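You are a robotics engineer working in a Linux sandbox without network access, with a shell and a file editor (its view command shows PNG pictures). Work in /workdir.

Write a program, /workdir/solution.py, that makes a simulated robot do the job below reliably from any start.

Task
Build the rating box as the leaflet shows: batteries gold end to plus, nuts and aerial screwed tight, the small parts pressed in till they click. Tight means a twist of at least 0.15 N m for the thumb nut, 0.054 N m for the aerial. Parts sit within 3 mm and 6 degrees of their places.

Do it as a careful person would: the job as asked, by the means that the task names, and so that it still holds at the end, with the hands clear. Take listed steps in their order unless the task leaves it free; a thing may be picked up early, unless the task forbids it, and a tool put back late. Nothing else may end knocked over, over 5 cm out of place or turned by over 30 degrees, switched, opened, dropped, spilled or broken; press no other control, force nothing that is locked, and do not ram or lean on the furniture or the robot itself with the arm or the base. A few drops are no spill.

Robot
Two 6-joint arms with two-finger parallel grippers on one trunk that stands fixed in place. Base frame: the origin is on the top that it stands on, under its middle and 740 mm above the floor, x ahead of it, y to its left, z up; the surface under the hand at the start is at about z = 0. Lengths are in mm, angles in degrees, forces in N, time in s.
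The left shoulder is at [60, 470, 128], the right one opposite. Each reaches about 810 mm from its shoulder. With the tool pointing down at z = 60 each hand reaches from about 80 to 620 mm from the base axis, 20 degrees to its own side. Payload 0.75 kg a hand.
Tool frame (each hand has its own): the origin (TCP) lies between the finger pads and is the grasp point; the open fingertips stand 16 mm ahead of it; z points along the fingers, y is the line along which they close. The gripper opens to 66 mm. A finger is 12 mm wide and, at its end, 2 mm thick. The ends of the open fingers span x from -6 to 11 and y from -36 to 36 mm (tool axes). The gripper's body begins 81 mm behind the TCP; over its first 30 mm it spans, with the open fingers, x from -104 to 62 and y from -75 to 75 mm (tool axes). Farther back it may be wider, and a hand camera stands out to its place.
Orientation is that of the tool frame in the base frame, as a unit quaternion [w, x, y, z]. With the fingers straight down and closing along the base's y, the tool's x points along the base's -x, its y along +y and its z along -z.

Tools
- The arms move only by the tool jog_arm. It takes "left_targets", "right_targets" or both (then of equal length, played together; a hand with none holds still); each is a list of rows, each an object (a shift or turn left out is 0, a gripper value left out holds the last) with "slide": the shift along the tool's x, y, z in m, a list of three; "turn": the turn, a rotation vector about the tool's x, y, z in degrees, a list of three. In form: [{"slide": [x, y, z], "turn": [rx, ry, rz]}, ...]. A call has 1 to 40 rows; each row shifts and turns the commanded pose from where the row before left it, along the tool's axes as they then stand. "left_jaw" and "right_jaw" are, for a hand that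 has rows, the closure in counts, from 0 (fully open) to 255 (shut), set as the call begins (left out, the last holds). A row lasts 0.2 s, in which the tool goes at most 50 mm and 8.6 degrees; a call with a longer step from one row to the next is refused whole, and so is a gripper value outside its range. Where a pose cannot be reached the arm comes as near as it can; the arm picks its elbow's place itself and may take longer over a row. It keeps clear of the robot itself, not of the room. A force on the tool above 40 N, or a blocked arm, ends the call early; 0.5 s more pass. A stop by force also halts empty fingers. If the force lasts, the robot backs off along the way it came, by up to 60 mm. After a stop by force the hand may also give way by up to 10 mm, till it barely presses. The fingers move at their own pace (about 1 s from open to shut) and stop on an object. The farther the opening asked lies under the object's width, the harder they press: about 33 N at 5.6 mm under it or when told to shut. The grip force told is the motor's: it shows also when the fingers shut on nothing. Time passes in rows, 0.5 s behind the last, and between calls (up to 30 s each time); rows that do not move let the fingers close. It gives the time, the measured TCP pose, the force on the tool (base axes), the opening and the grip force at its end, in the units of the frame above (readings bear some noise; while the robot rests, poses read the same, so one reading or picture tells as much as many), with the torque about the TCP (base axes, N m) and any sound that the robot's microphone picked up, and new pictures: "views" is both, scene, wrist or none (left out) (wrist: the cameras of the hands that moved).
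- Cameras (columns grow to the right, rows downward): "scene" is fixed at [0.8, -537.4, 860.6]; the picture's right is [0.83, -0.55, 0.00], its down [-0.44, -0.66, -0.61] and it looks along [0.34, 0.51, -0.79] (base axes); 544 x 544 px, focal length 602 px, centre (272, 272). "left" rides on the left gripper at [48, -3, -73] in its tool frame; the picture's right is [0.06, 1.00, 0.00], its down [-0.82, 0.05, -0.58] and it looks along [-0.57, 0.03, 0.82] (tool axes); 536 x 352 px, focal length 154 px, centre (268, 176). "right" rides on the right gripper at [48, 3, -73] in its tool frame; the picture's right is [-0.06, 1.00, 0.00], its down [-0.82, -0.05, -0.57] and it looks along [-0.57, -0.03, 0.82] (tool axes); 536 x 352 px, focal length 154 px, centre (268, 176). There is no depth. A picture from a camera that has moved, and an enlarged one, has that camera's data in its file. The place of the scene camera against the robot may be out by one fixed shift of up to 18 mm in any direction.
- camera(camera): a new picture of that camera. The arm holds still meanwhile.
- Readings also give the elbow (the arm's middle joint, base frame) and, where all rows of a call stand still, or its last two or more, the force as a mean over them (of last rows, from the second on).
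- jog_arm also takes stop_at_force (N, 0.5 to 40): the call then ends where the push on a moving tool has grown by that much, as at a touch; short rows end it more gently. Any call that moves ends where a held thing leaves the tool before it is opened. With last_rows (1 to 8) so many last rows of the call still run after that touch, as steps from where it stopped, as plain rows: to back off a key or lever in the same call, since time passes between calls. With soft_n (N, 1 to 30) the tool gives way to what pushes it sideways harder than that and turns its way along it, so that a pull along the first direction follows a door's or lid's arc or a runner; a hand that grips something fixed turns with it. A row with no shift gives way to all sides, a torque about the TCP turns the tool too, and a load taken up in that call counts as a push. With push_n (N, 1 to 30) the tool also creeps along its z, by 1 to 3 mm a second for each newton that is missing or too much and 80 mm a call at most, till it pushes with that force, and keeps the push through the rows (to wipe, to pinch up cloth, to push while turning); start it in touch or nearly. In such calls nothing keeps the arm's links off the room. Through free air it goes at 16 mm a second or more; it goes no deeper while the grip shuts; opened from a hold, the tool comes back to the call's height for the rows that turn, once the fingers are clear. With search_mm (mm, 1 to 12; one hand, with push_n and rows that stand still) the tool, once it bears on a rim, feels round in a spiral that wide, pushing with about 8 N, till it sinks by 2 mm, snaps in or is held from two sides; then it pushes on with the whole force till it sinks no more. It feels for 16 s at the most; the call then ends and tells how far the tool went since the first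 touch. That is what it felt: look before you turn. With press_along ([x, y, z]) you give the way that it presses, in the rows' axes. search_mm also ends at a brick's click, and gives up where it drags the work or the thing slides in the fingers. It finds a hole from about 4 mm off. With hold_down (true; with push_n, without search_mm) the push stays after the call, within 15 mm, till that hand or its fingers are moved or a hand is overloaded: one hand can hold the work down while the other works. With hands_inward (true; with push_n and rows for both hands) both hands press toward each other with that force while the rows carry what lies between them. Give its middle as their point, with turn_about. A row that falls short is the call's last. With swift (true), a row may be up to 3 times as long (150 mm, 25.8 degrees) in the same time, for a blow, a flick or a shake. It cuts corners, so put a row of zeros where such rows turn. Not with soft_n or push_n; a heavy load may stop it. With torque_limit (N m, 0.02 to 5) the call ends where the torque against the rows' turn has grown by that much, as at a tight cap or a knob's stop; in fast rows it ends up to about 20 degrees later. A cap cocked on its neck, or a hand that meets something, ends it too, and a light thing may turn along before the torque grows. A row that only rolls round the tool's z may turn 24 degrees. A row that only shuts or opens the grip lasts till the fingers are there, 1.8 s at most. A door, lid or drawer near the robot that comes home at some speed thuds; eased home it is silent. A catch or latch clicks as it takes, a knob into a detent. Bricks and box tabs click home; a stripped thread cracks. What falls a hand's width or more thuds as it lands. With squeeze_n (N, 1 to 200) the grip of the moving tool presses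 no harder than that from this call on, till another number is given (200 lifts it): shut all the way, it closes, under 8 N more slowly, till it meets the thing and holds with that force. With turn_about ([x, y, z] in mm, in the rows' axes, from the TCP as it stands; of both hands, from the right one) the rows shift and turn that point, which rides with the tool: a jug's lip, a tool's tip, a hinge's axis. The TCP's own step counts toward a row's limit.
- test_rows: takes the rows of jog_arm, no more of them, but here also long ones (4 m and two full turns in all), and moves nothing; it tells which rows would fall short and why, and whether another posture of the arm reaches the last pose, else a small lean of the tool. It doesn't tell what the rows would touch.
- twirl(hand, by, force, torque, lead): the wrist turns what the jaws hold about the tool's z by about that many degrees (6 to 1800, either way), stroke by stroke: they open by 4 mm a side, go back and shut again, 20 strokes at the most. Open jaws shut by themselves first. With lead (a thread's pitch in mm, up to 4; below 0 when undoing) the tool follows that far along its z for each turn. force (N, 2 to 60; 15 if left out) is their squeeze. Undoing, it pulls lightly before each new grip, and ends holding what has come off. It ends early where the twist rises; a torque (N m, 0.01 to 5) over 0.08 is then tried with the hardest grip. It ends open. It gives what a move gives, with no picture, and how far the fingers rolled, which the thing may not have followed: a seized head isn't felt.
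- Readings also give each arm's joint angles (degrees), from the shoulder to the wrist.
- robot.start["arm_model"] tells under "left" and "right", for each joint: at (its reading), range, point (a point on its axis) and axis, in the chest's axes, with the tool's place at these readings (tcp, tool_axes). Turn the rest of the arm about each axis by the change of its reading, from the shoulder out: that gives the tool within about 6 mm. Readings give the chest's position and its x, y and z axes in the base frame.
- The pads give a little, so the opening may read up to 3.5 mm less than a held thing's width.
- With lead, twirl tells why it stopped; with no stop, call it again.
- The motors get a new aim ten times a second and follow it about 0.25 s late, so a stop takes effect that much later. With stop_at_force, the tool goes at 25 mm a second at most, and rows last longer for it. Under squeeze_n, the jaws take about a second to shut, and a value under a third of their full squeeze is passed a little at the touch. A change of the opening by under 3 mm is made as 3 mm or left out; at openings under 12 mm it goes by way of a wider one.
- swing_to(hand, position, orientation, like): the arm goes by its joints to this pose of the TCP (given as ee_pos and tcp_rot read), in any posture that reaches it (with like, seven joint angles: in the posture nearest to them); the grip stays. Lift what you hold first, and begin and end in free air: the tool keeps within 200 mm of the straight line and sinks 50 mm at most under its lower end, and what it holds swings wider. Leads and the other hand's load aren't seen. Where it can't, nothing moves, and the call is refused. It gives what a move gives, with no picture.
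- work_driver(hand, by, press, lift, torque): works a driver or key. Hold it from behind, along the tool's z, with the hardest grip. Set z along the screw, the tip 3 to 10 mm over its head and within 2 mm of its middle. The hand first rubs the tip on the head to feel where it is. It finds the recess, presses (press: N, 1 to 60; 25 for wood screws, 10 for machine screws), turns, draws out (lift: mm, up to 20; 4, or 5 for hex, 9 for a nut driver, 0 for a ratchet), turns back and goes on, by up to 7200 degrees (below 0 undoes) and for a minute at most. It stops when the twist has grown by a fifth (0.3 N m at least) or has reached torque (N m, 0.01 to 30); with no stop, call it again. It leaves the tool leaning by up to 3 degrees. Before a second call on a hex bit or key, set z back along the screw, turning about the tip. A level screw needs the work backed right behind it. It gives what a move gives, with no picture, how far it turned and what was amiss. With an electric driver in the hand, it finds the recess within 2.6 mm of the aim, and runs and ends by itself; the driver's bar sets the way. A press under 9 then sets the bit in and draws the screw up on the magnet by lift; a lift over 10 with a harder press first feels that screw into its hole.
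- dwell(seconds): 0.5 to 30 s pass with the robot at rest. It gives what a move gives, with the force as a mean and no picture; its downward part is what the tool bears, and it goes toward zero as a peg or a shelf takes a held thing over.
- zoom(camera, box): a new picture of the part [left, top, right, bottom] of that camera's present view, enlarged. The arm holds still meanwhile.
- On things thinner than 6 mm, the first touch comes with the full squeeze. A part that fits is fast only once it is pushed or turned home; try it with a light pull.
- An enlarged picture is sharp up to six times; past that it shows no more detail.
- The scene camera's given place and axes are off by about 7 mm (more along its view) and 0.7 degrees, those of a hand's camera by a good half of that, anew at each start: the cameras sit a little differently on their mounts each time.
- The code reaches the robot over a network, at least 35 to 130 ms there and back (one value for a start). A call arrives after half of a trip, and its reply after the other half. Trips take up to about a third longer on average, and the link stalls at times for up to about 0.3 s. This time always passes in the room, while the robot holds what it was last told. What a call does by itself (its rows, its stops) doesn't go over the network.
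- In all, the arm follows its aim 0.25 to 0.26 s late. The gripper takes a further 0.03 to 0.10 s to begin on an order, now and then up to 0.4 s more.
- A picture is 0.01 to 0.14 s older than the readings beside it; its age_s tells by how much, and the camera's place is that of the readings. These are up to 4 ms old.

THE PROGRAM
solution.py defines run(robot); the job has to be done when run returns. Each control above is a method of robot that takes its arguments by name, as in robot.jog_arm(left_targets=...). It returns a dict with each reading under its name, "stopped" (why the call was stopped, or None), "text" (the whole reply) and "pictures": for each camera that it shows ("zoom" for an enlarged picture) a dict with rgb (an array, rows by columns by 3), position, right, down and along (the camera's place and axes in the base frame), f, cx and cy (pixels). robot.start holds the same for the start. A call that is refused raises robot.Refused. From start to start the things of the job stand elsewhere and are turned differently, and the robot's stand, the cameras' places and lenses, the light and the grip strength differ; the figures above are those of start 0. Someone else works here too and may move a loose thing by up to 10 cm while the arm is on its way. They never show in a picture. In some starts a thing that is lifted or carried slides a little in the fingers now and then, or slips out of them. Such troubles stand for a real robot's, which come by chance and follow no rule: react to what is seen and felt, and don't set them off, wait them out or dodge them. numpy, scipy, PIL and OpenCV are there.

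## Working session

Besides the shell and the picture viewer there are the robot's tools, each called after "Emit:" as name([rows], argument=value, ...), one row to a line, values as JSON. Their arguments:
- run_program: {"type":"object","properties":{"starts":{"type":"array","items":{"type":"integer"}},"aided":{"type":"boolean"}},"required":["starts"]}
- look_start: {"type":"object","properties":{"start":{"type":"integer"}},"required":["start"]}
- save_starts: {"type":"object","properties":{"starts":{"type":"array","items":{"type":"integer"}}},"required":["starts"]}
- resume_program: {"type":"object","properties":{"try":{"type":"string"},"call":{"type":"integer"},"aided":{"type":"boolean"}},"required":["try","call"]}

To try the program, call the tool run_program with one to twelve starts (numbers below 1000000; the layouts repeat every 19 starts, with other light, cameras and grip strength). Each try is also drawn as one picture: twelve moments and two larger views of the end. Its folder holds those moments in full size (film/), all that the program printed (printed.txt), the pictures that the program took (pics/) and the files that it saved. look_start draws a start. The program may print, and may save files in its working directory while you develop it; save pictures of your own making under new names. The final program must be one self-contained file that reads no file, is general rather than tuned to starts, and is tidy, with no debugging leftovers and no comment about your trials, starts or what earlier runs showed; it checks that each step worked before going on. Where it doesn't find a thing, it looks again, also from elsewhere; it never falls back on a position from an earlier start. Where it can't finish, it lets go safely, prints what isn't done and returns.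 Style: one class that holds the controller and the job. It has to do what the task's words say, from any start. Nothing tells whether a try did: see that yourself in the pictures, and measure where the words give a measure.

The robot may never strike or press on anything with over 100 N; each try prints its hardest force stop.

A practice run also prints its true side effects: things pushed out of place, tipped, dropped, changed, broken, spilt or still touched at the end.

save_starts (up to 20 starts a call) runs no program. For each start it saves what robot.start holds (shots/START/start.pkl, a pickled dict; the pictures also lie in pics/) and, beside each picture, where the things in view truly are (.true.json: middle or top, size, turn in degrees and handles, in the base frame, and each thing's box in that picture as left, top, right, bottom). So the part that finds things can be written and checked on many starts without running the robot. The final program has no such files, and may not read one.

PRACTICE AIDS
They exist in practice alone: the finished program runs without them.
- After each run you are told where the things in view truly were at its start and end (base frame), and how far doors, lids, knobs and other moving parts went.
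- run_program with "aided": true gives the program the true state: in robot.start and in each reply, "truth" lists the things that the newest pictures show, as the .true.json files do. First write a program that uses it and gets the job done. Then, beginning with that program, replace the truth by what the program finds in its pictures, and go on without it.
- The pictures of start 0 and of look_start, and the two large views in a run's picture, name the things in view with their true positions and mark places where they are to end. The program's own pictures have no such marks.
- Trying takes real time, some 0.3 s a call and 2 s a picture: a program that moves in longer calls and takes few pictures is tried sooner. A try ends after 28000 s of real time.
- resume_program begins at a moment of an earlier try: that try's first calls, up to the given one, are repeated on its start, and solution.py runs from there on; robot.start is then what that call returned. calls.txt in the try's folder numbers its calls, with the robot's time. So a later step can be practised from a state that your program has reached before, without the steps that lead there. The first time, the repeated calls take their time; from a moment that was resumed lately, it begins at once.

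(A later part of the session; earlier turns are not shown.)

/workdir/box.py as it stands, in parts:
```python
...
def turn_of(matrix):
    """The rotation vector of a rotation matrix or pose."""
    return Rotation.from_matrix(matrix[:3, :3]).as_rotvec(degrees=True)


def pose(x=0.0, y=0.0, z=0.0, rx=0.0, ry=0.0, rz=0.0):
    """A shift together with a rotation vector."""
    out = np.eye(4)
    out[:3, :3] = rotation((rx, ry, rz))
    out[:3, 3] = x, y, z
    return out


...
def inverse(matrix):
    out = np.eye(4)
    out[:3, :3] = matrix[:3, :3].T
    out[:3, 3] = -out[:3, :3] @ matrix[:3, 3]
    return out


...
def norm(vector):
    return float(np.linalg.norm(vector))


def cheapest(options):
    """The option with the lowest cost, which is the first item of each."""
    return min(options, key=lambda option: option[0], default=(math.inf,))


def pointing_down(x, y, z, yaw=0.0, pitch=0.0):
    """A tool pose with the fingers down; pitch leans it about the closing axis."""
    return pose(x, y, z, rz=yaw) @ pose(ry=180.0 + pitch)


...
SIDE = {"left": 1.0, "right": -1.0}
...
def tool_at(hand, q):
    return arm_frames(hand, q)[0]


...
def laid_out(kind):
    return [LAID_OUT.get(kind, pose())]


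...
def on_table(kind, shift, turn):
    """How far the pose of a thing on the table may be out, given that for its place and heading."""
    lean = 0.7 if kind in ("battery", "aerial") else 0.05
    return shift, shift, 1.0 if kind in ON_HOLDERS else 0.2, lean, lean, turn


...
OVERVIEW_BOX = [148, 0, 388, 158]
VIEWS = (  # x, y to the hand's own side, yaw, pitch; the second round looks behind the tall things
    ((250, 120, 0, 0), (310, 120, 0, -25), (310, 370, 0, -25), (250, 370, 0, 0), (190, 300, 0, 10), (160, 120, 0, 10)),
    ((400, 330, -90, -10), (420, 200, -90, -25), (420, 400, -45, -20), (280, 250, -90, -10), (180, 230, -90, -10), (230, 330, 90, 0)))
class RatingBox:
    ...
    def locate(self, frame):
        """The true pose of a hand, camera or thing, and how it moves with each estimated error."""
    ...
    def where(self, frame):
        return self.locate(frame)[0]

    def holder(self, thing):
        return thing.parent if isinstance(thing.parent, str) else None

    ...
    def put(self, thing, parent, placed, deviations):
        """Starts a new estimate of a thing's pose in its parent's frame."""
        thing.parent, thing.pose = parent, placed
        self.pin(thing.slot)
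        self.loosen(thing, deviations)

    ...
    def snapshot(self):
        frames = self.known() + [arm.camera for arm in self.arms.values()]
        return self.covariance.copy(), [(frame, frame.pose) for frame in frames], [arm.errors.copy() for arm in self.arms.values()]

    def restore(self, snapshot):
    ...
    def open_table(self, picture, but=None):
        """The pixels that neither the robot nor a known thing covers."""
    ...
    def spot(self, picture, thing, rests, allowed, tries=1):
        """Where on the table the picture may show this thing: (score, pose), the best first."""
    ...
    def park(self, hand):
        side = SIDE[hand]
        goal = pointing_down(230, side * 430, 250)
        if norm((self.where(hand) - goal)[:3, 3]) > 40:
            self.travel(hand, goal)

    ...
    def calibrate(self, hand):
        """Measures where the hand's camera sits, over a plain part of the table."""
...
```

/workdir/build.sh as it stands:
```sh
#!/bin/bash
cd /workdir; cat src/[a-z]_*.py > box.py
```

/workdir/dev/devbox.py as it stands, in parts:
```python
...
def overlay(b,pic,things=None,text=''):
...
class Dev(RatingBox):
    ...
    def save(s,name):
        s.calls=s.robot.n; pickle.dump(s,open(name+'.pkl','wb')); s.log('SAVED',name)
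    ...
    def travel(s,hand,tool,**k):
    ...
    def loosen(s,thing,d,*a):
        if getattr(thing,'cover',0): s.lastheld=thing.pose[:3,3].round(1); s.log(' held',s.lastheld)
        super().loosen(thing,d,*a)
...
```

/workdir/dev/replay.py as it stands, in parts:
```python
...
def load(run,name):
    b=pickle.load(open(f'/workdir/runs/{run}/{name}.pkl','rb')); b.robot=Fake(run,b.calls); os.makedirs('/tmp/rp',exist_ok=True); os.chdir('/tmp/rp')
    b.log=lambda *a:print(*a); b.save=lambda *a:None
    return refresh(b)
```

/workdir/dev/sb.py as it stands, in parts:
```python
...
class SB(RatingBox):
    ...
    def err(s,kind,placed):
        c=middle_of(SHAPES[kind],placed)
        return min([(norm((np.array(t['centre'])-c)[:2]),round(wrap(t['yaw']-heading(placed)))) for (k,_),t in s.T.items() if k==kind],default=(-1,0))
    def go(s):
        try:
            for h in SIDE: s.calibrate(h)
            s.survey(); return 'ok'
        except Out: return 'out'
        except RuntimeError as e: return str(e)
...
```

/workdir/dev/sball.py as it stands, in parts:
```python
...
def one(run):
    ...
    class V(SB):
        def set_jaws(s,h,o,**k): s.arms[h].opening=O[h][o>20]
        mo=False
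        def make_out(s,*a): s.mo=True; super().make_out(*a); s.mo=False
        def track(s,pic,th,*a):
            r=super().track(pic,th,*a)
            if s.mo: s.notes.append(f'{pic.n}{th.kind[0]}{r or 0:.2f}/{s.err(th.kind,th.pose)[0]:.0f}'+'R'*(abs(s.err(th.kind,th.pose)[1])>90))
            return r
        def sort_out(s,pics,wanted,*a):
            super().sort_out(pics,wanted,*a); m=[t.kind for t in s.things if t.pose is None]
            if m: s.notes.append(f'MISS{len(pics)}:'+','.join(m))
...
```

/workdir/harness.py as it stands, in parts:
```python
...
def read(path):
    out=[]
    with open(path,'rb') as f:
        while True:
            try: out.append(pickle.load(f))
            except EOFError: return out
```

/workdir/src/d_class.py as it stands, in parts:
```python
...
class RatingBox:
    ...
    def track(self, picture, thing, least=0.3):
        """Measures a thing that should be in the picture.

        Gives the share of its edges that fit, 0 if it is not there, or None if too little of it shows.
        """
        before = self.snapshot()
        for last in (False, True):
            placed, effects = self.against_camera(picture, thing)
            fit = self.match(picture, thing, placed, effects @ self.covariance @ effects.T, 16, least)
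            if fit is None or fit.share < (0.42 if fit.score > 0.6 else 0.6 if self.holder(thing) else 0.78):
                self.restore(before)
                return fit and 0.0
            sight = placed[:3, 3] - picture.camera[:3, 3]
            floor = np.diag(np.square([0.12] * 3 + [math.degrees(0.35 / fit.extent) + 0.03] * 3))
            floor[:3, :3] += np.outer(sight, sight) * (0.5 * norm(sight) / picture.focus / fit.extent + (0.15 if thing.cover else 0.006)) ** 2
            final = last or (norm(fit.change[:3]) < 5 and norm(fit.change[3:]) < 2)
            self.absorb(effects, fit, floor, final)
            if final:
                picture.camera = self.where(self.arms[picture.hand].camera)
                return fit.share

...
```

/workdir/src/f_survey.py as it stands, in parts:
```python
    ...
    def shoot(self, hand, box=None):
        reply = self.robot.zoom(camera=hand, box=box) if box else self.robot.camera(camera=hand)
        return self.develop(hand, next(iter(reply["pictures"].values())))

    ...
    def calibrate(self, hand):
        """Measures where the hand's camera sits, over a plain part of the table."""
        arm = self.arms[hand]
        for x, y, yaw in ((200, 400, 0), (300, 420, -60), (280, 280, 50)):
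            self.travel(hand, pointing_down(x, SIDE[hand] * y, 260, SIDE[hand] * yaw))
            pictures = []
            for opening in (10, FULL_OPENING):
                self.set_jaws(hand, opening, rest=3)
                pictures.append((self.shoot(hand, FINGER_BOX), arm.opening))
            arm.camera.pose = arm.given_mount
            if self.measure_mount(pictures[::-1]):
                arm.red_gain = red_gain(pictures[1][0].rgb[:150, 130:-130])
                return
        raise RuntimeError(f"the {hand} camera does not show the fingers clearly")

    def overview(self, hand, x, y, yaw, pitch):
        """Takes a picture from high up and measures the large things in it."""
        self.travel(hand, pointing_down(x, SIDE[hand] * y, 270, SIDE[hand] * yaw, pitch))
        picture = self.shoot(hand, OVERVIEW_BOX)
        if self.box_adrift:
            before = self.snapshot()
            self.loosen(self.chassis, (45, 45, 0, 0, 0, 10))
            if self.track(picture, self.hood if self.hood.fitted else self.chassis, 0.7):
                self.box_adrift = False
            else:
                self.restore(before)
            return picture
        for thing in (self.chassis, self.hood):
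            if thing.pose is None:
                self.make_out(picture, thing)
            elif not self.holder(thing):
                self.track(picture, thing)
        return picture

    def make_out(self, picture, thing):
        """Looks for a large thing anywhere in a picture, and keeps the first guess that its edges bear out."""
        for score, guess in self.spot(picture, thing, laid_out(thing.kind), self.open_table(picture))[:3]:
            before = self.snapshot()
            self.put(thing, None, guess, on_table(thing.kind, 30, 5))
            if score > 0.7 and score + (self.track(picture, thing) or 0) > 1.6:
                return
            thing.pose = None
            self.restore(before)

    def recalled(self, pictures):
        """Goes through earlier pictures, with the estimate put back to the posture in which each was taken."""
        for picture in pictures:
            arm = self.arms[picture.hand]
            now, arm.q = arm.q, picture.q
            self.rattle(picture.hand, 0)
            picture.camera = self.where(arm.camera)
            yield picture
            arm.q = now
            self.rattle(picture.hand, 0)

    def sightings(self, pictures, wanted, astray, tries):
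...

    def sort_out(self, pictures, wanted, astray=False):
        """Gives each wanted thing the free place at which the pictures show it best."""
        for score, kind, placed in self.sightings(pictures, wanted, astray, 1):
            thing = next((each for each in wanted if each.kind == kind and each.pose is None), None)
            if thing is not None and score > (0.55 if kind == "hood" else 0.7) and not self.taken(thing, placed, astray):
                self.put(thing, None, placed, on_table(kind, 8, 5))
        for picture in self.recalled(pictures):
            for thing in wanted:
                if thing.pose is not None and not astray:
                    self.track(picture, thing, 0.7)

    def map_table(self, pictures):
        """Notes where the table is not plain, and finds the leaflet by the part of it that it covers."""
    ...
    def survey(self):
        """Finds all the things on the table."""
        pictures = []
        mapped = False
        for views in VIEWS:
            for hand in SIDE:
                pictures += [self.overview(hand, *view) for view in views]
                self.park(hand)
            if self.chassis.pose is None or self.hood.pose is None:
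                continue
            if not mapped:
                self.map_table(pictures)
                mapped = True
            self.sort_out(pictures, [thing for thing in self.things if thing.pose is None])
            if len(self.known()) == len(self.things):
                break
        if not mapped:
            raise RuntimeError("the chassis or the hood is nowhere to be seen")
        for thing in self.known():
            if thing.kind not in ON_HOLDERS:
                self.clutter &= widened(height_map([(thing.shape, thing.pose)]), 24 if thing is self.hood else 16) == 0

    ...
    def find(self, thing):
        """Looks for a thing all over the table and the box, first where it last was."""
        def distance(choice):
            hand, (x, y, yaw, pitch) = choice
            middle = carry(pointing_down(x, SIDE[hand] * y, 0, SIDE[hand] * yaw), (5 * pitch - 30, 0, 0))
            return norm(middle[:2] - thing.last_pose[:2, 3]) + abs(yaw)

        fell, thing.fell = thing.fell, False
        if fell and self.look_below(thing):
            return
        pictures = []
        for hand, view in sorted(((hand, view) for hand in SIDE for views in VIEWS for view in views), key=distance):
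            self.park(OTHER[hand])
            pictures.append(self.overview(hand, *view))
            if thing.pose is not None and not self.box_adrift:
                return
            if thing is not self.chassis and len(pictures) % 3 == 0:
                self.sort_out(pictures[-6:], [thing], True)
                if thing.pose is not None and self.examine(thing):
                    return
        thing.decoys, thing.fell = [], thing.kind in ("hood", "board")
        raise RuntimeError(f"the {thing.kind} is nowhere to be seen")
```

```bash
cd /workdir; python - <<'E'
p='src/f_survey.py'
s=open(p).read()
a=s.index('    def overview(self'); b=s.index('    def recalled(self')
s=s[:a]+'''    def overview(self, hand, x, y, yaw, pitch):
        """A picture from high up."""
        self.travel(hand, pointing_down(x, SIDE[hand] * y, 270, SIDE[hand] * yaw, pitch))
        return self.shoot(hand, OVERVIEW_BOX)

    def make_out(self, picture, thing):
        """Looks for a large thing anywhere in a picture. Gives the share of its edges that fit the best guess, or 0."""
        guesses = self.spot(picture, thing, laid_out(thing.kind), self.open_table(picture))[:3]
        before, options = self.snapshot(), [(-1.6, 0.0, None)]
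        for score, guess in guesses:
            self.put(thing, None, guess, on_table(thing.kind, 30, 5))
            share = score > 0.7 and self.track(picture, thing) or 0.0
            options.append((-score - share, share, self.snapshot()))
            self.restore(before)
        _, share, best = cheapest(options)
        if best is None:
            thing.pose = None
        else:
            self.restore(best)
        picture.camera = self.where(self.arms[picture.hand].camera)
        return share

    def measure_large(self, picture):
        """Measures the chassis and the hood in a picture from high up. Gives the sum of the shares of their edges that fit."""
        return sum((self.make_out if thing.pose is None else self.track)(picture, thing) or 0
                   for thing in (self.chassis, self.hood) if not self.holder(thing))

    def find_large(self, pictures):
        """Finds the chassis and the hood. The first fit sways all others, so the pictures are gone through both ways."""
        before, options = self.snapshot(), [(0.0, None)]
        for order in (1, -1):
            merit = sum(self.measure_large(picture) for picture in self.recalled(pictures[::order]))
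            if self.chassis.pose is not None and self.hood.pose is not None:
                options.append((-merit, self.snapshot()))
            self.chassis.pose = self.hood.pose = None
            self.restore(before)
        best = cheapest(options)[1]
        if best is not None:
            self.chassis.pose = self.hood.pose = pose()
            self.restore(best)

    def catch_up(self, picture):
        """Looks for the box near where it was, when it may have been pushed along."""
        before = self.snapshot()
        self.loosen(self.chassis, (45, 45, 0, 0, 0, 10))
        if self.track(picture, self.hood if self.hood.fitted else self.chassis, 0.7):
            self.box_adrift = False
        else:
            self.restore(before)

'''+s[b:]
s=s.replace('''        pictures = []
        mapped = False
        for views in VIEWS:
            for hand in SIDE:
                pictures += [self.overview(hand, *view) for view in views]
                self.park(hand)
            if self.chassis.pose is None or self.hood.pose is None:
                continue
            if not mapped:
                self.map_table(pictures)
                mapped = True
            self.sort_out(''','''        pictures = []
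        for views in VIEWS:
            for hand in SIDE:
                pictures += [self.overview(hand, *view) for view in views]
                self.park(hand)
            if self.hood.pose is None:
                self.find_large(pictures)
                if self.hood.pose is None:
                    continue
                self.map_table(pictures)
            else:
                for picture in self.recalled(pictures[-2 * len(views):]):
                    self.measure_large(picture)
            self.sort_out(''')
s=s.replace('''        if not mapped:
            raise RuntimeError("the chassis or the hood''','''        if self.hood.pose is None:
            raise RuntimeError("the chassis or the hood''')
s=s.replace('''            pictures.append(self.overview(hand, *view))
            if thing.pose is not None and not self.box_adrift:''','''            pictures.append(self.overview(hand, *view))
            (self.catch_up if self.box_adrift else self.measure_large)(pictures[-1])
            if thing.pose is not None and not self.box_adrift:''')
open(p,'w').write(s)

p='dev/sball.py'
s=open(p).read()
a=s.index("        mo=False"); b=s.index("        def sort_out")
s=s[:a]+'''        tot=0; cnt=0
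        def measure_large(s,pic):
            r=super().measure_large(pic); s.tot+=r; s.cnt+=1
            if s.cnt%12==0:
                s.notes.append(f"[{s.tot:.2f} "+' '.join(f'{s.err(t.kind,t.pose)[0]:.0f}'+'R'*(abs(s.err(t.kind,t.pose)[1])>90) if t.pose is not None else '-' for t in (s.chassis,s.hood))+']'); s.tot=0
            return r
'''+s[b:]
open(p,'w').write(s)
E
grep -n "overview\|make_out" src/*.py dev/devbox.py; ./build.sh; time python dev/sball.py 064_start87 064_start78 064_start80 052_start31 2>&1 | cut -c1-260
```

```text
src/f_survey.py:32:    def overview(self, hand, x, y, yaw, pitch):
src/f_survey.py:37:    def make_out(self, picture, thing):
src/f_survey.py:56:        return sum((self.make_out if thing.pose is None else self.track)(picture, thing) or 0
src/f_survey.py:158:                pictures += [self.overview(hand, *view) for view in views]
src/f_survey.py:262:            pictures.append(self.overview(hand, *view))
064_start87 ok [8.29 13 13] [5.53 15 16] 
064_start78 ok [9.20 10 11] [8.19 10 11] 
064_start80 ok [10.32 7 4] [5.65 11 2] 
052_start31 ok [7.55 6 5] [7.52 5 4] 
real	1m4.446s
user	2m4.056s
sys	0m2.054s
```

```bash
cd /workdir; cp /tmp/sball.txt /tmp/sball_old.txt; (python dev/sball.py > /tmp/sball.txt 2>&1; echo done >> /tmp/sball.txt) > /dev/null 2>&1 &
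sleep 570; cat /tmp/sball.txt | cut -c1-200
```

```text
064_start78 ok [9.20 10 11] [8.19 10 11] 
064_start80 ok [10.32 7 4] [5.65 11 2] 
051_start0 ok [7.63 8 8] [5.70 8 9] 
051_start1 ok [9.46 5 6] [4.62 7 8] MISS12:radio [16.22 3 4] 
051_start2 ok [7.50 11 12] [6.02 16 7] 
051_start3 ok [9.40 11 11] [7.49 11 12] 
051_start12 ok [8.46 6 6] [7.48 4 2] 
051_start13 ok [6.57 6 6] [6.54 6 5] 
051_start14 ok [6.57 4 4] [4.72 10 10] 
051_start15 ok [8.44 8 8] [6.48 7 7] 
051_start16 ok [6.54 10 9] [6.22 16 5] 
051_start17 ok [5.51 4 4] [5.61 2 3] MISS12:battery [11.06 2 3] 
051_start18 ok [7.67 0 0] [6.68 1 2] MISS12:battery [14.12 0 1] 
051_start19 ok [8.55 8 9] [7.57 8 9] 
052_start20 out [9.26 6 7] [5.49 3 4] MISS12:radio 
052_start21 ok [8.23 9 9] [7.28 7 7] 
052_start22 ok [9.41 12 12] [6.51 14 14] MISS12:battery,yellow [16.06 11 11] 
052_start25 ok [12.01 6 6] [12.08 5 6] MISS12:aerial [15.12 4 5] 
052_start31 ok [7.55 6 5] [7.52 5 4] 
052_start32 ok [7.27 8 7] [5.63 7 7] 
052_start33 ok [7.39 6 6] [5.59 6 7] 
052_start34 ok [8.20 5 7] [6.50 6 6] 
052_start35 ok [9.22 9 9] [8.35 7 8] 
052_start36 ok [8.50 3 4] [5.70 2 2] 
052_start37 out [7.62 1 1] [6.65 2 3] MISS12:battery 
052_start38 ok [8.50 9 10] [7.59 9 10] 
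056_start39 ok [9.46 4 6] [5.61 5 5] MISS12:radio [17.03 3 4] 
056_start40 ok [7.48 22 26] [4.34 32 43] [('chassis', 30), ('hood', 35), ('battery', 19), ('buzzer', 24), ('orange', 19), ('yellow', 19), ('blue', 24), ('knob', 20), ('lens', 18)]
056_start41 ok [9.34 12 13] [6.35 15 15] 
056_start42 ok [7.52 15 3] [3.71 14 3] 
056_start43 ok [7.40 11 13] [5.48 9 11] 
056_start45 ok [8.38 9 11] [7.51 12 13] 
056_start46 ok [7.52 14 15] [7.39 11 12] [('hood', 18)]
056_start47 ok [8.49 9 10] [5.59 8 6] 
```

```bash
sleep 540; tail -n +35 /tmp/sball.txt | cut -c1-200
```

```text
056_start48 ok [6.51 5 5] [4.54 4 3] 
056_start49 ok [8.51 13 14] [5.58 15 15] 
057_start52 ok [8.28 4 5] [6.49 5 6] 
056_start55 ok [8.48 2 3] [4.76 2 3] 
063_start56 ok [7.68 1 1] [3.69 3 4] 
063_start57 ok [8.54 6 6] [7.57 6 7] 
063_start58 ok [9.25 5 6] [3.61 4 5] MISS12:radio [17.01 4 5] 
063_start59 ok [6.42 4 6] [5.98 15 6] 
058_start60 ok [9.25 12 12] [7.47 13 13] 
063_start61 ok [10.99 6 2] [5.52 6 1] 
063_start62 ok [8.42 11 13] [5.51 11 12] 
063_start63 ok [11.96 6 6] [11.95 6 7] MISS12:aerial [15.22 5 6] 
058_start64 ok [8.27 8 9] [7.49 9 10] 
063_start65 ok [7.44 14 14] [7.35 9 10] 
058_start66 ok [8.49 9 10] [6.57 10 9] 
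063_start67 ok [6.73 4 4] [3.76 1 5] 
058_start68 ok [8.47 12 11] [5.54 13 14] 
058_start69 ok [8.49 5 5] [6.59 5 3] 
058_start70 ok [7.27 9 9] [6.57 8 6] 
063_start71 ok [8.35 4 5] [5.55 6R 8] 
058_start72 ok [8.14 6 7] [6.36 6 6] 
058_start73 ok [6.26 12 9] [6.23 14 6] 
063_start74 ok [8.42 3 5] [5.68 2 3] 
063_start76 ok [7.71 8 9] [6.71 9 9] 
064_start77 ok [9.34 2 3] [6.47 2 3] MISS12:radio [16.09 2 2] 
065_start78 ok [9.20 9 10] [5.89 16 8] 
064_start79 ok [9.39 12 12] [7.49 11 11] MISS12:battery [15.51 10 10] 
065_start80 ok [10.29 9 4] [5.64 12 2] 
064_start81 ok [8.40 10 12] [5.50 10 12] 
064_start82 ok [11.03 7 7] [12.03 6 6] MISS12:aerial [15.01 4 5] 
064_start83 ok [8.24 10 10] [6.51 11 13] 
064_start84 ok [6.62 15 13] [6.59 14 13] 
064_start85 ok [8.53 8 9] [3.48 29 34] 
064_start86 ok [8.44 5 6] [3.20 9 9] 
064_start87 ok [8.29 13 13] [5.53 15 16] 
064_start88 ok [7.50 7 6] [6.53 5 4] 
done
```

```bash
cd /workdir; cat > /tmp/d40.py <<'E'
import os; os.environ['OMP_NUM_THREADS']=os.environ['OPENBLAS_NUM_THREADS']='1'
import sys; sys.path[:0]=['/workdir/dev']
from sb import *
run=sys.argv[1]
ims=[]
f=f'/workdir/runs/{run}/calls.pkl'
class V(SB):
    def set_jaws(s,h,o,**k): s.arms[h].opening=OP[h] if o<20 else 65.9
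    def track(s,pic,th,*a):
        r=super().track(pic,th,*a)
        if th.kind in('chassis','hood') and r is not None:
            arm=s.arms[pic.hand]; E=s.where(pic.hand)@inverse(tool_at(pic.hand,arm.q)); ef=s.locate(pic.hand)[1]; sd=np.sqrt(np.diag(ef@s.covariance@ef.T))
            print('   track',pic.n,th.kind,round(r,2),np.round(s.err(th.kind,th.pose)),'tilt',np.round(turn_of(E),1),'sd',sd[3:].round(2),'base',arm.errors[18:].round(1))
            if len(sys.argv)>2 and f'{pic.n}{th.kind[0]}' in sys.argv[2:]: ims.append(overlay(s,pic,[th],f'{pic.n} {r:.2f}'))
        return r
    def map_table(s,p): raise Out
OP={}
for h in SIDE:
    for o in (10.3,9.5):
        b=SB(run); b.set_jaws=lambda hh,x,**k: setattr(b.arms[hh],'opening',o if x<20 else 65.9); OP[h]=o
        try: b.calibrate(h); break
        except Out: pass
b=V(run); print(OP,b.go())
if ims:
    w,h=ims[0].size
    o=Image.new('RGB',(2*w,2*h))
    for i,im in enumerate(ims[:4]): o.paste(im,((i%2)*w,(i//2)*h))
    o.resize((3*w,3*h),Image.LANCZOS).save('v/a.png')
E
python /tmp/d40.py 056_start40 4c 5h 10c| cut -c1-250
```

```text
   track 4 chassis 0.83 [7. 1.] tilt [-1.2  0.6 -0.1] sd [0.19 0.25 2.26] base [0.1 0.2 0. ]
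   track 4 chassis 0.83 [7. 1.] tilt [-1.2  0.6 -0.1] sd [0.19 0.25 2.26] base [0.1 0.2 0. ]
   track 4 chassis 0.83 [7. 1.] tilt [-1.2  0.6 -0.1] sd [0.19 0.25 2.26] base [0.1 0.2 0. ]
   track 5 chassis 0.83 [6. 1.] tilt [-1.1  0.8  0.1] sd [0.19 0.21 1.55] base [ 0.1  0.2 -0.2]
   track 5 hood 0.98 [ 3. -1.] tilt [-1.3  1.6  1.3] sd [0.16 0.18 1.44] base [ 0.2  0.1 -0.1]
   track 5 hood 0.99 [ 2. -1.] tilt [-1.4  1.9  1.5] sd [0.16 0.18 1.45] base [ 0.3 -0.5  0.1]
   track 5 hood 0.99 [ 4. -1.] tilt [-1.4  1.9  1.3] sd [0.16 0.18 1.45] base [ 0.3 -1.1  0.2]
   track 6 hood 0.99 [4. 0.] tilt [-2.3  1.2  0.8] sd [0.22 0.42 0.88] base [0.2 0.1 0.3]
   track 7 chassis 0.89 [6. 1.] tilt [-2.2  0.5 -0.1] sd [0.19 0.29 0.68] base [0.3 0.2 0.6]
   track 10 chassis 0.84 [26.  3.] tilt [-2.   3.2  3.5] sd [0.24 0.41 0.6 ] base [11.8 -0.1  1.5]
   track 11 chassis 0.81 [30.  4.] tilt [-4.2  3.9  3. ] sd [0.19 0.32 0.59] base [13.3  1.3  3.1]
   track 11 hood 0.57 [29.  3.] tilt [-4.5  2.1  3.7] sd [0.17 0.23 0.58] base [10.4  1.8  5. ]
   track 12 hood 0.75 [26.  2.] tilt [-6.4  2.2  5.4] sd [0.24 0.44 0.64] base [11.1  4.2  4.2]
   track 11 chassis 0.8 [49.  7.] tilt [-4.7  5.3 -0.7] sd [0.24 0.31 2.24] base [0.7 0.7 2.3]
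   track 11 hood 0.67 [54.  8.] tilt [-4.7  3.1 -1.5] sd [0.21 0.25 2.  ] base [0.1 0.8 3.9]
   track 10 chassis 0.83 [53.  4.] tilt [-2.9  4.8  2.6] sd [0.21 0.29 1.8 ] base [0.8 0.6 2.5]
   track 9 chassis 0.0 [53.  4.] tilt [0. 0. 0.] sd [2.71 2.55 2.59] base [0. 0. 0.]
   track 7 chassis 0.89 [40.  7.] tilt [-2.3  0.4 -5.9] sd [0.41 0.32 0.75] base [-3.1 -3.9  0.5]
   track 5 hood 0.99 [35.  6.] tilt [-1.2  2.5 -5.3] sd [0.2  0.22 0.93] base [-3.9 -2.8 -0.2]
   track 5 hood 0.99 [37.  6.] tilt [-1.2  2.5 -5.5] sd [0.2  0.22 0.93] base [-3.9 -3.6 -0. ]
   track 4 chassis 0.83 [32.  4.] tilt [-1.3  1.6 -3.5] sd [0.18 0.23 0.6 ] base [-12.7  -2.8   0. ]
{'left': 10.3, 'right': 10.3} out
```

View /workdir/v/a.png

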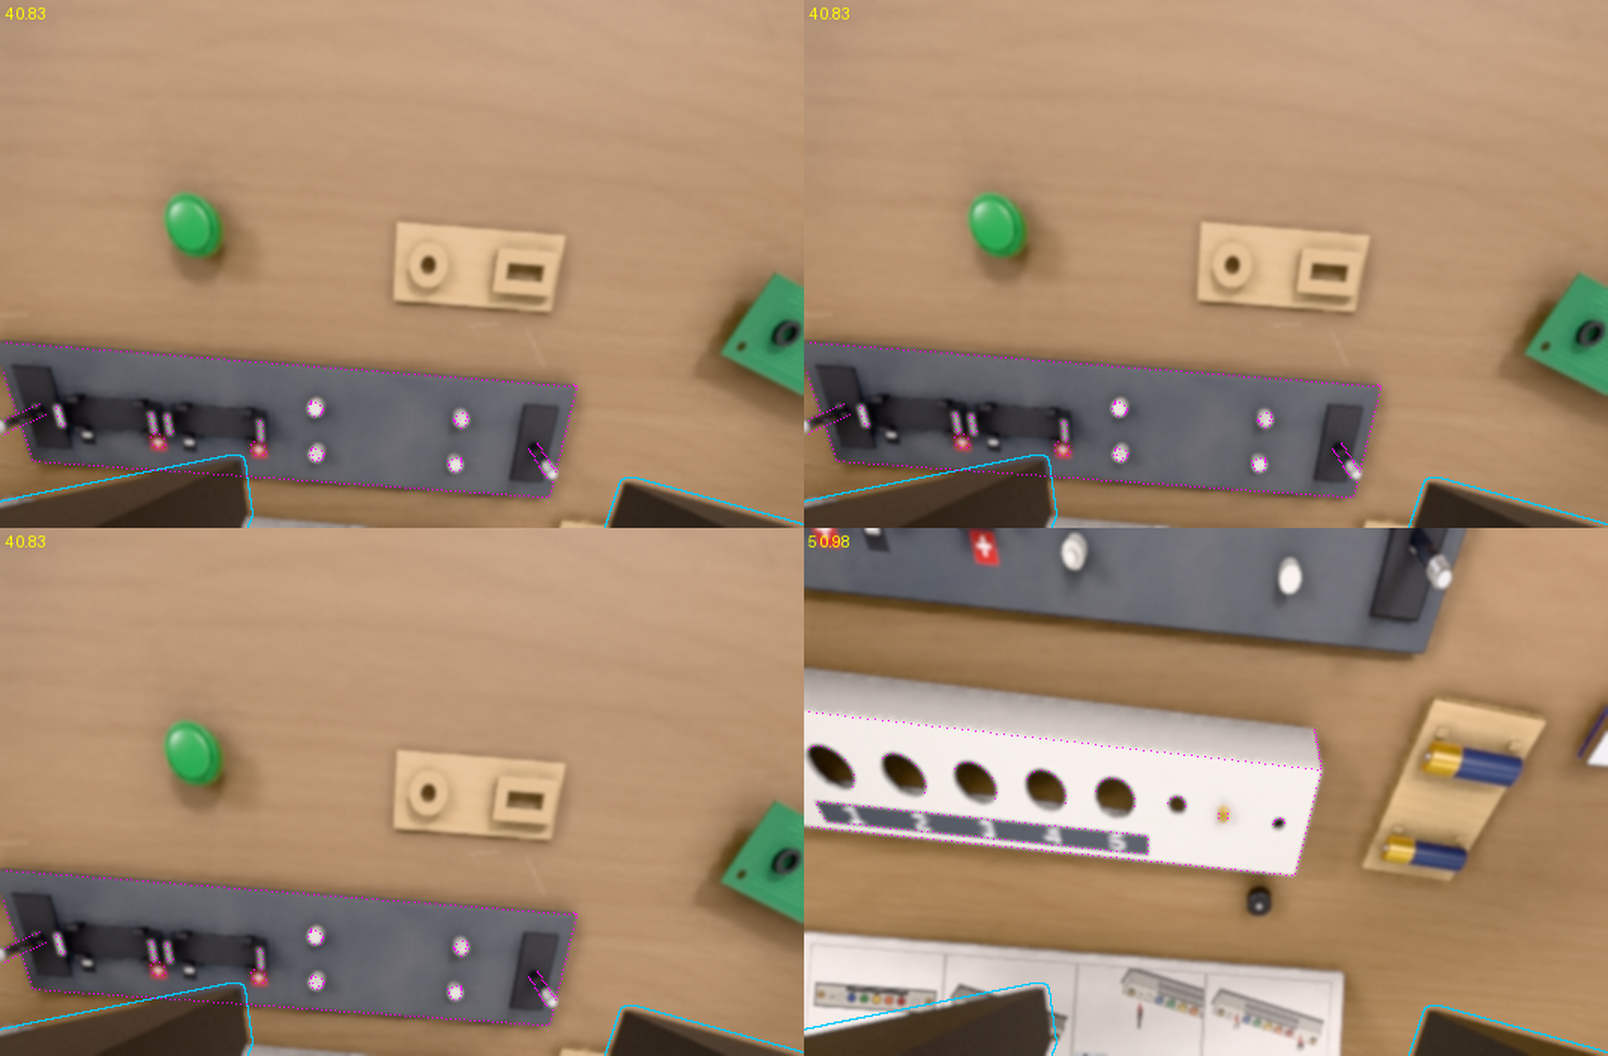

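```bash
cd /workdir; python /tmp/d40.py 056_start40 10c 11c 11h 12h > /dev/null
```

```text
(no output)
```

View /workdir/v/a.png

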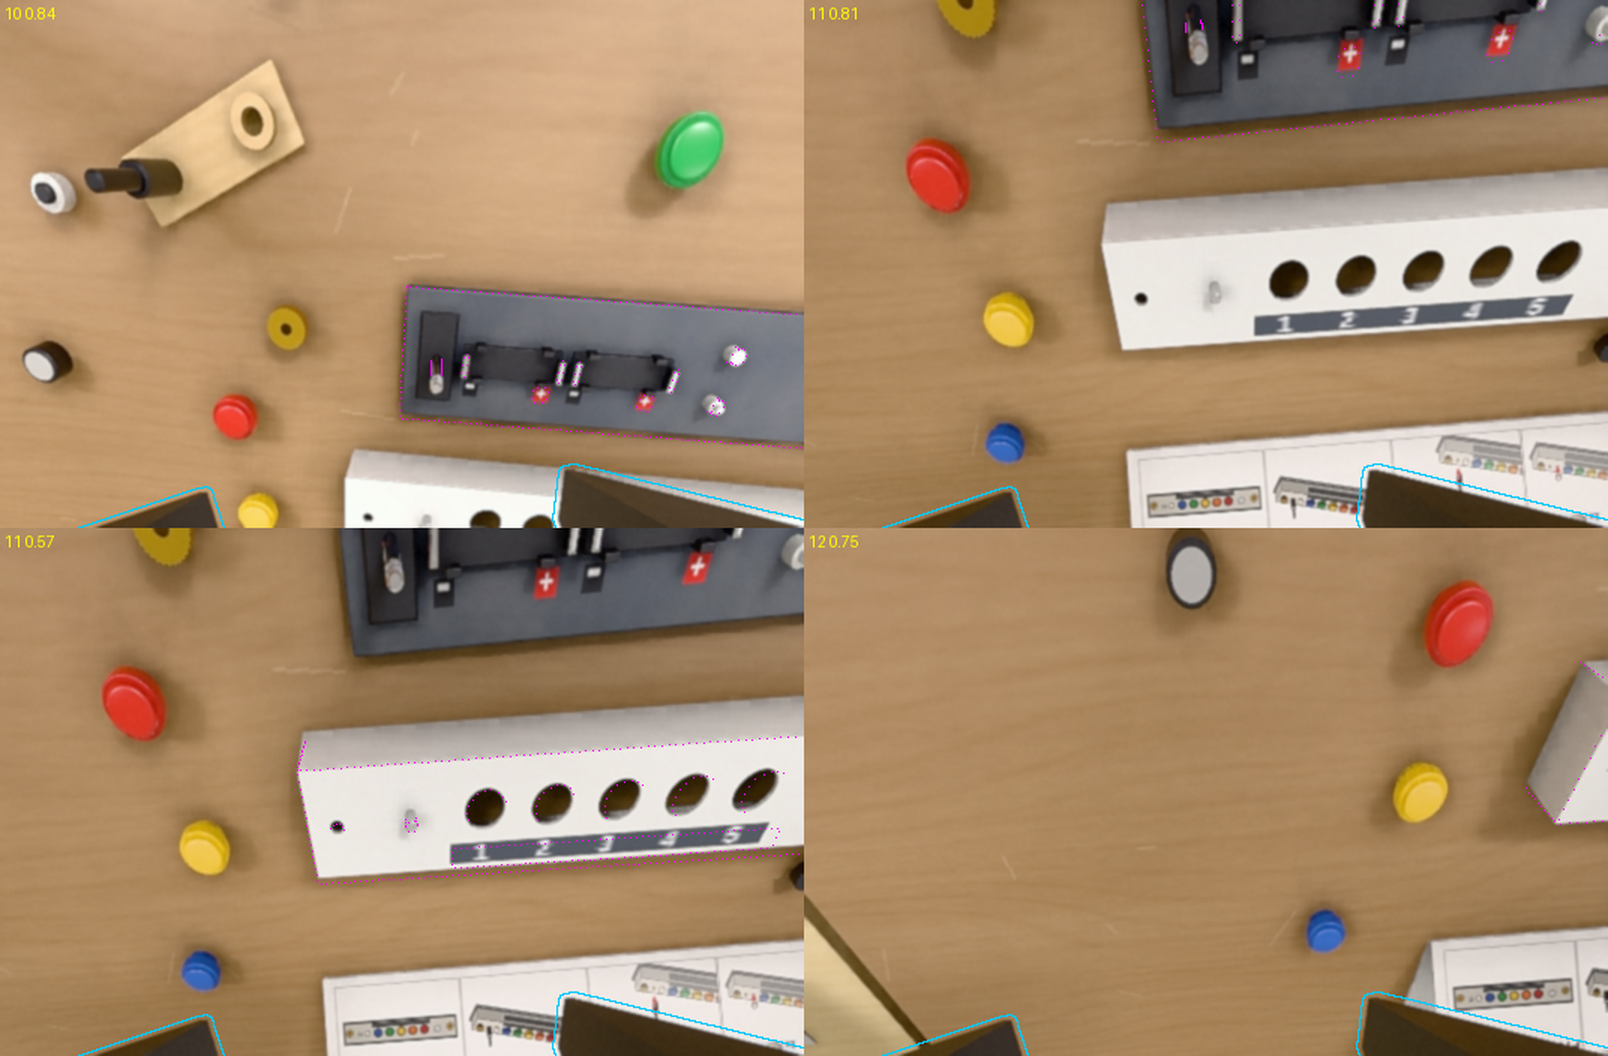

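```bash
cd /workdir; sed -n '/^def edge_offsets/,/^def fit_edges/p' src/c_vision.py; sed -n '/^def block/,/^def /p;/^def outline/,/^def /p' src/b_shapes.py
```

```text
def edge_offsets(picture, points, directions, reach):
    """For points on edges: the image normals, and how far along them and how clear the edge is."""
    pixels = project(picture, points)
    tangents = project(picture, points + 0.01 * directions) - pixels
    tangents /= np.linalg.norm(tangents, axis=1, keepdims=True) + 1e-12
    normals = tangents[:, ::-1] * (1, -1)
    steps = np.arange(-math.ceil(reach) - 1, math.ceil(reach) + 1.1, 0.5)
    profile = 0
    for aside in (-1.3, 0.0, 1.3):
        at = (pixels[:, None] + steps[:, None] * normals[:, None] + aside * tangents[:, None]).astype(np.float32)
        profile = profile + cv2.remap(picture.rgb, at[..., 0], at[..., 1], cv2.INTER_LINEAR, None, cv2.BORDER_REPLICATE) / 3
    slope = np.linalg.norm(profile[:, 2:] - profile[:, :-2], axis=2)
    strength = (slope / np.sqrt(profile[:, 1:-1].mean(2) + 12))[:, 1:-1]
    peaks = (slope[:, 1:-1] >= slope[:, :-2]) & (slope[:, 1:-1] > slope[:, 2:])
    merit = peaks * np.sqrt(ramp(strength, 0.25, 2.5)) * np.exp(-0.5 * (steps[2:-2] / (0.8 * reach)) ** 2)
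    each, best = np.arange(len(points)), merit.argmax(1)
    before, top, after = (slope[each, best + shift] for shift in range(3))
    offsets = steps[best + 2] + np.clip(0.25 * (before - after) / np.minimum(before - 2 * top + after, -1e-6), -0.3, 0.3)
    return normals, offsets, ramp(strength[each, best], 0.3, 0.9) * peaks[each, best]


def fit_edges(picture, edges, origin, spread, change, reaches):
def block(colour, x, y, z, edges="tv"):
    """A box. Its edges to look for: t top rim, b bottom rim, v uprights, h rim of a hole."""
    low, high = np.array([x, y, z], float).T
    return SimpleNamespace(round=False, low=low, high=high, colour=colour, edges=edges)


def drum(colour, radius, z, edges="tbv", at=(0.0, 0.0)):
def outline(shape, eye, step):
    """Points, directions and the edge's number along the edges that the eye can see, in the shape's frame."""
    edges = []
    for solid in shape:
        rims = [z for flag, z in (("t", solid.high[2]), ("h", solid.high[2]), ("b", solid.low[2])) if flag in solid.edges]
        if solid.round:
            way = eye[:2] - solid.centre
            facing = math.atan2(way[1], way[0])
            arc = 1.7 if "h" in solid.edges else math.pi
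            count = int(np.clip(2 * arc * solid.radius / step, 6, 48))
            angles = facing + arc * (2 * (np.arange(count) + 0.5) / count - 1)
            cos, sin, zero = np.cos(angles), np.sin(angles), np.zeros(count)
            lines = [np.column_stack([solid.centre[0] + solid.radius * cos, solid.centre[1] + solid.radius * sin,
                                      zero + z, -sin, cos, zero]) for z in rims]
            graze = math.acos(min(1.0, solid.radius / norm(way)))
            feet = [solid.centre + solid.radius * np.array([math.cos(angle), math.sin(angle)])
                    for angle in (facing - graze, facing + graze)]
        else:
            feet = corners(solid.low, solid.high)[[0, 2, 6, 4], :2]
            lines = [along_line((*feet[i - 1], z), (*feet[i], z), step) for z in rims for i in range(4)]
        if "v" in solid.edges:
            lines += [along_line((*foot, solid.low[2]), (*foot, solid.high[2]), step) for foot in feet]
        edges += [np.column_stack([line, np.full(len(line), len(edges) + number)]) for number, line in enumerate(lines)]
    edges = np.vstack(edges)
    return edges[~hidden(shape, edges[:, :3], eye)]


def finger_edges(opening):
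```

```bash
cd /workdir; python - <<'E'
p='src/f_survey.py'
s=open(p).read()
a=s.index('    def measure_large(self'); b=s.index('    def catch_up(self')
s=s[:a]+'''    def measure_large(self, picture, things):
        """Measures these large things in a picture from high up. Gives the sum of the shares of their edges that fit."""
        return sum((self.make_out if thing.pose is None else self.track)(picture, thing) or 0 for thing in things if not self.holder(thing))

    def find_large(self, pictures):
        """Finds the hood and the chassis. The first fit sways all others, so each gets a turn at being first."""
        before, options = self.snapshot(), [(0.0, None)]
        for passes in ([[self.hood], [self.chassis]], [[self.chassis, self.hood]]):
            merit = sum(self.measure_large(picture, things) for things in passes for picture in self.recalled(pictures))
            if self.chassis.pose is not None and self.hood.pose is not None:
                options.append((-merit, self.snapshot()))
            self.chassis.pose = self.hood.pose = None
            self.restore(before)
        best = cheapest(options)[1]
        if best is not None:
            self.chassis.pose = self.hood.pose = pose()
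            self.restore(best)

'''+s[b:]
s=s.replace('''                    self.measure_large(picture)
''','''                    self.measure_large(picture, (self.hood, self.chassis))
''')
s=s.replace('''            (self.catch_up if self.box_adrift else self.measure_large)(pictures[-1])
''','''            if self.box_adrift:
                self.catch_up(pictures[-1])
            else:
                self.measure_large(pictures[-1], (self.hood, self.chassis))
''')
open(p,'w').write(s)

p='dev/sball.py'
s=open(p).read()
a=s.index("        tot=0; cnt=0"); b=s.index("        def sort_out")
s=s[:a]+'''        tot=0; cnt=0; sh=''
        def measure_large(s,pic,things):
            r=0
            for t in things:
                x=super().measure_large(pic,[t]); r+=x
                if x: s.sh+=f' {pic.n}{t.kind[0]}{100*x:.0f}'
            s.tot+=r; s.cnt+=1
            if s.cnt in(24,36):
                s.notes.append(f"[{s.tot:.2f} "+' '.join(f'{s.err(t.kind,t.pose)[0]:.0f}'+'R'*(abs(s.err(t.kind,t.pose)[1])>90) if t.pose is not None else '-' for t in (s.chassis,s.hood))+(' |'+s.sh)*bool(os.environ.get('SH'))+']'); s.tot=0; s.sh=''
            return r
        def map_table(s,p):
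            if os.environ.get('QUICK'): raise Out
            super().map_table(p)
'''+s[b:]
s=s.replace("    D=[]\n","    if os.environ.get('QUICK'): return f\"{run} {' '.join(b.notes)} {bad or ''}\"\n    D=[]\n")
open(p,'w').write(s)
E
./build.sh; time QUICK=1 SH=1 python dev/sball.py 056_start40 064_start87 064_start78 064_start80 052_start31 064_start85 063_start71 056_start46 2>&1 | cut -c1-260
```

```text
056_start40 [6.06 16 5 | 11h94 12h100 4c83 5c83 7c90 10c91 11c66] [7.48 22 26 | 4c83 5c83 5h98 6h99 7c89 10c84 11c81 11h57 12h75] [('chassis', 22), ('hood', 26)]
064_start87 [8.06 17 7 | 5h96 11h98 12h97 4c88 5c93 10c88 11c88 12c67 13c91] [8.29 13 13 | 4c87 5c93 5h96 10c88 11c88 11h97 12c90 12h96 13c92] 
064_start78 [8.26 15 6 | 5h98 6h97 11h96 12h100 4c86 5c82 7c94 10c88 11c85] [9.20 10 11 | 4c85 5c82 5h98 6h97 7c94 10c88 10h97 11c84 11h94 12h100] 
064_start80 [9.42 10 2 | 5h95 6h100 11h98 12h99 4c89 7c98 8c91 9c89 10c86 13c97] [10.32 7 4 | 4c89 5h95 6h100 7c97 8c91 9c88 10c85 11h98 12h99 13c93 14c98] 
052_start31 [8.49 8 5 | 5h99 6h100 11h99 4c94 5c92 7c94 10c89 11c88 13c95] [7.55 6 5 | 5c92 5h99 6h100 7c95 10c87 11c88 11h98 13c95] 
064_start85 [9.51 10 7 | 5h96 6h100 11h99 12h100 4c90 5c96 10c89 11c89 12c97 13c95] [8.53 8 9 | 4c91 5c97 5h95 6h100 10c90 11c89 11h99 12h99 13c95] 
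063_start71 [8.48 1 9 | 5h100 6h99 11h99 4c92 5c89 6c90 7c89 10c97 11c93] [8.35 4 5 | 4c92 5c89 5h100 6c90 6h98 7c88 10c86 11c93 11h99] 
056_start46 [7.50 20 9 | 11h99 12h99 4c93 5c88 7c91 10c92 11c92 13c96] [7.52 14 15 | 4c93 5c88 7c91 10c92 11c92 11h99 12h99 13c98] 
real	1m14.550s
user	2m13.111s
sys	0m2.418s
```

```bash
cd /workdir; python - <<'E'
p='src/d_class.py'
s=open(p).read()
s=s.replace('''            final = last or (norm(fit.change[:3]) < 5''','''            if thing is self.chassis:  # from afar its shadow passes for its edge, which hides how it leans about its length
                floor[3:, 3:] += 2 * np.outer(placed[:3, 0], placed[:3, 0]) * (norm(sight) / picture.focus) ** 4
            final = last or (norm(fit.change[:3]) < 5''')
open(p,'w').write(s)
E
./build.sh; cat > dev/large.py <<'E'
import os; os.environ['OMP_NUM_THREADS']=os.environ['OPENBLAS_NUM_THREADS']='1'
import sys; sys.path[:0]=['/workdir/dev']
from sb import *
cv2.setNumThreads(1)
def one(run):
    f=f'/workdir/runs/{run}/calls.pkl'; O={}
    if os.path.exists(f):
        with open(f,'rb') as h: C=[pickle.load(h) for _ in range(11)]
        O={'left':(C[2][2]['left_opening'],C[4][2]['left_opening']),'right':(C[7][2]['right_opening'],C[9][2]['right_opening'])}
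    else:
        for h in SIDE:
            for o in (10.3,9.5):
                b=SB(run); b.set_jaws=lambda hh,x,**k: setattr(b.arms[hh],'opening',o if x<20 else 65.9); O[h]=(o,65.9)
                try: b.calibrate(h); break
                except Out: pass
    class V(SB):
        def set_jaws(s,h,o,**k): s.arms[h].opening=O[h][o>20]
        def find_large(s,pictures):
            before=s.snapshot()
            for order,things in ((1,(s.hood,s.chassis)),(-1,(s.hood,s.chassis))):
                sh=''; tot=0; low=[]
                for p in s.recalled(pictures[::order]):
                    for t in things:
                        x=s.measure_large(p,[t]); tot+=x
                        if x: sh+=f' {p.n}{t.kind[0]}{100*x:.0f}'; low.append(x)
                s.notes.append(f"[{tot:.2f} min{min(low,default=0):.2f} "+' '.join(f'{s.err(t.kind,t.pose)[0]:.0f}'+'R'*(abs(s.err(t.kind,t.pose)[1])>90) if t.pose is not None else '-' for t in (s.chassis,s.hood))+(' |'+sh)*bool(os.environ.get('SH'))+']')
                s.chassis.pose=s.hood.pose=None; s.restore(before)
            raise Out
    b=V(run); b.go()
    return f"{run} {' '.join(b.notes)}"
if __name__=='__main__':
    from multiprocessing import Pool
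    runs=sys.argv[1:] or [l.split()[0] for l in open('/tmp/sball_old.txt')]
    for l in Pool(2).imap(one,runs): print(l,flush=True)
E
time SH=1 python dev/large.py 056_start40 064_start87 064_start78 064_start80 052_start31 064_start85 063_start71 056_start46 056_start42 051_start16 2>&1 | cut -c1-260
```

```text
056_start40 [8.10 min0.80 7 8 | 4c83 5h99 5c82 6h98 7c90 10c84 11h94 11c80 12h100] [6.35 min0.81 8 9 | 11h94 10c91 7c89 6h99 5h99 5c81 4c83]
064_start87 [8.21 min0.83 8 8 | 4c87 5h96 5c87 10c89 11h98 11c83 12h97 12c92 13c92] [4.48 min0.88 10 11 | 11c88 10c88 5h96 5c88 4c89]
064_start78 [7.99 min0.72 3 3 | 4c85 5h98 5c76 6h98 7c94 10c82 11h96 11c72 12h99] [6.35 min0.75 8 8 | 11h96 10c88 7c94 6h97 5h98 5c75 4c85]
064_start80 [9.34 min0.85 3 1 | 4c89 5h95 6h100 7c97 8c91 9c88 10c85 11h98 12h99 13c92] [5.63 min0.85 4 3 | 11h98 10c85 7c97 6h100 5h95 4c89]
052_start31 [8.44 min0.86 6 6 | 4c91 5h99 5c92 6h100 7c94 10c88 11h99 11c86 13c95] [7.49 min0.86 5 4 | 11h99 11c86 10c86 7c95 6h100 5h99 5c92 4c93]
064_start85 [9.41 min0.86 6 7 | 4c91 5h96 5c87 6h100 10c90 11h99 11c86 12h100 12c97 13c95] [6.48 min0.86 5 3 | 11h99 11c86 10c89 6h100 5h96 5c88 4c89]
063_start71 [8.48 min0.89 6 6 | 4c92 5h100 5c91 6h99 6c89 7c89 10c96 11h99 11c94] [5.70 min0.89 6 7 | 11h99 6h99 6c89 5h100 5c91 4c92]
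056_start46 [7.44 min0.87 11 10 | 4c93 5c88 7c92 10c92 11h99 11c87 12h99 13c96] [7.33 min0.77 8 9 | 12h99 11h99 11c87 10c92 7c92 5h95 5c77 4c92]
056_start42 [7.53 min0.89 6 2 | 4c91 5h93 8c89 9c93 10c91 11h97 12h100 13c98] [3.71 min0.91 6 3 | 11h97 10c91 5h93 4c91]
051_start16 [6.56 min0.89 14 12 | 4c91 7c89 10h100 10c91 11h95 11c97 12h94] [6.59 min0.89 8 8 | 12h94 11h95 10h100 10c90 7c89 5h100 4c91]
real	1m25.983s
user	2m43.040s
sys	0m2.205s
```

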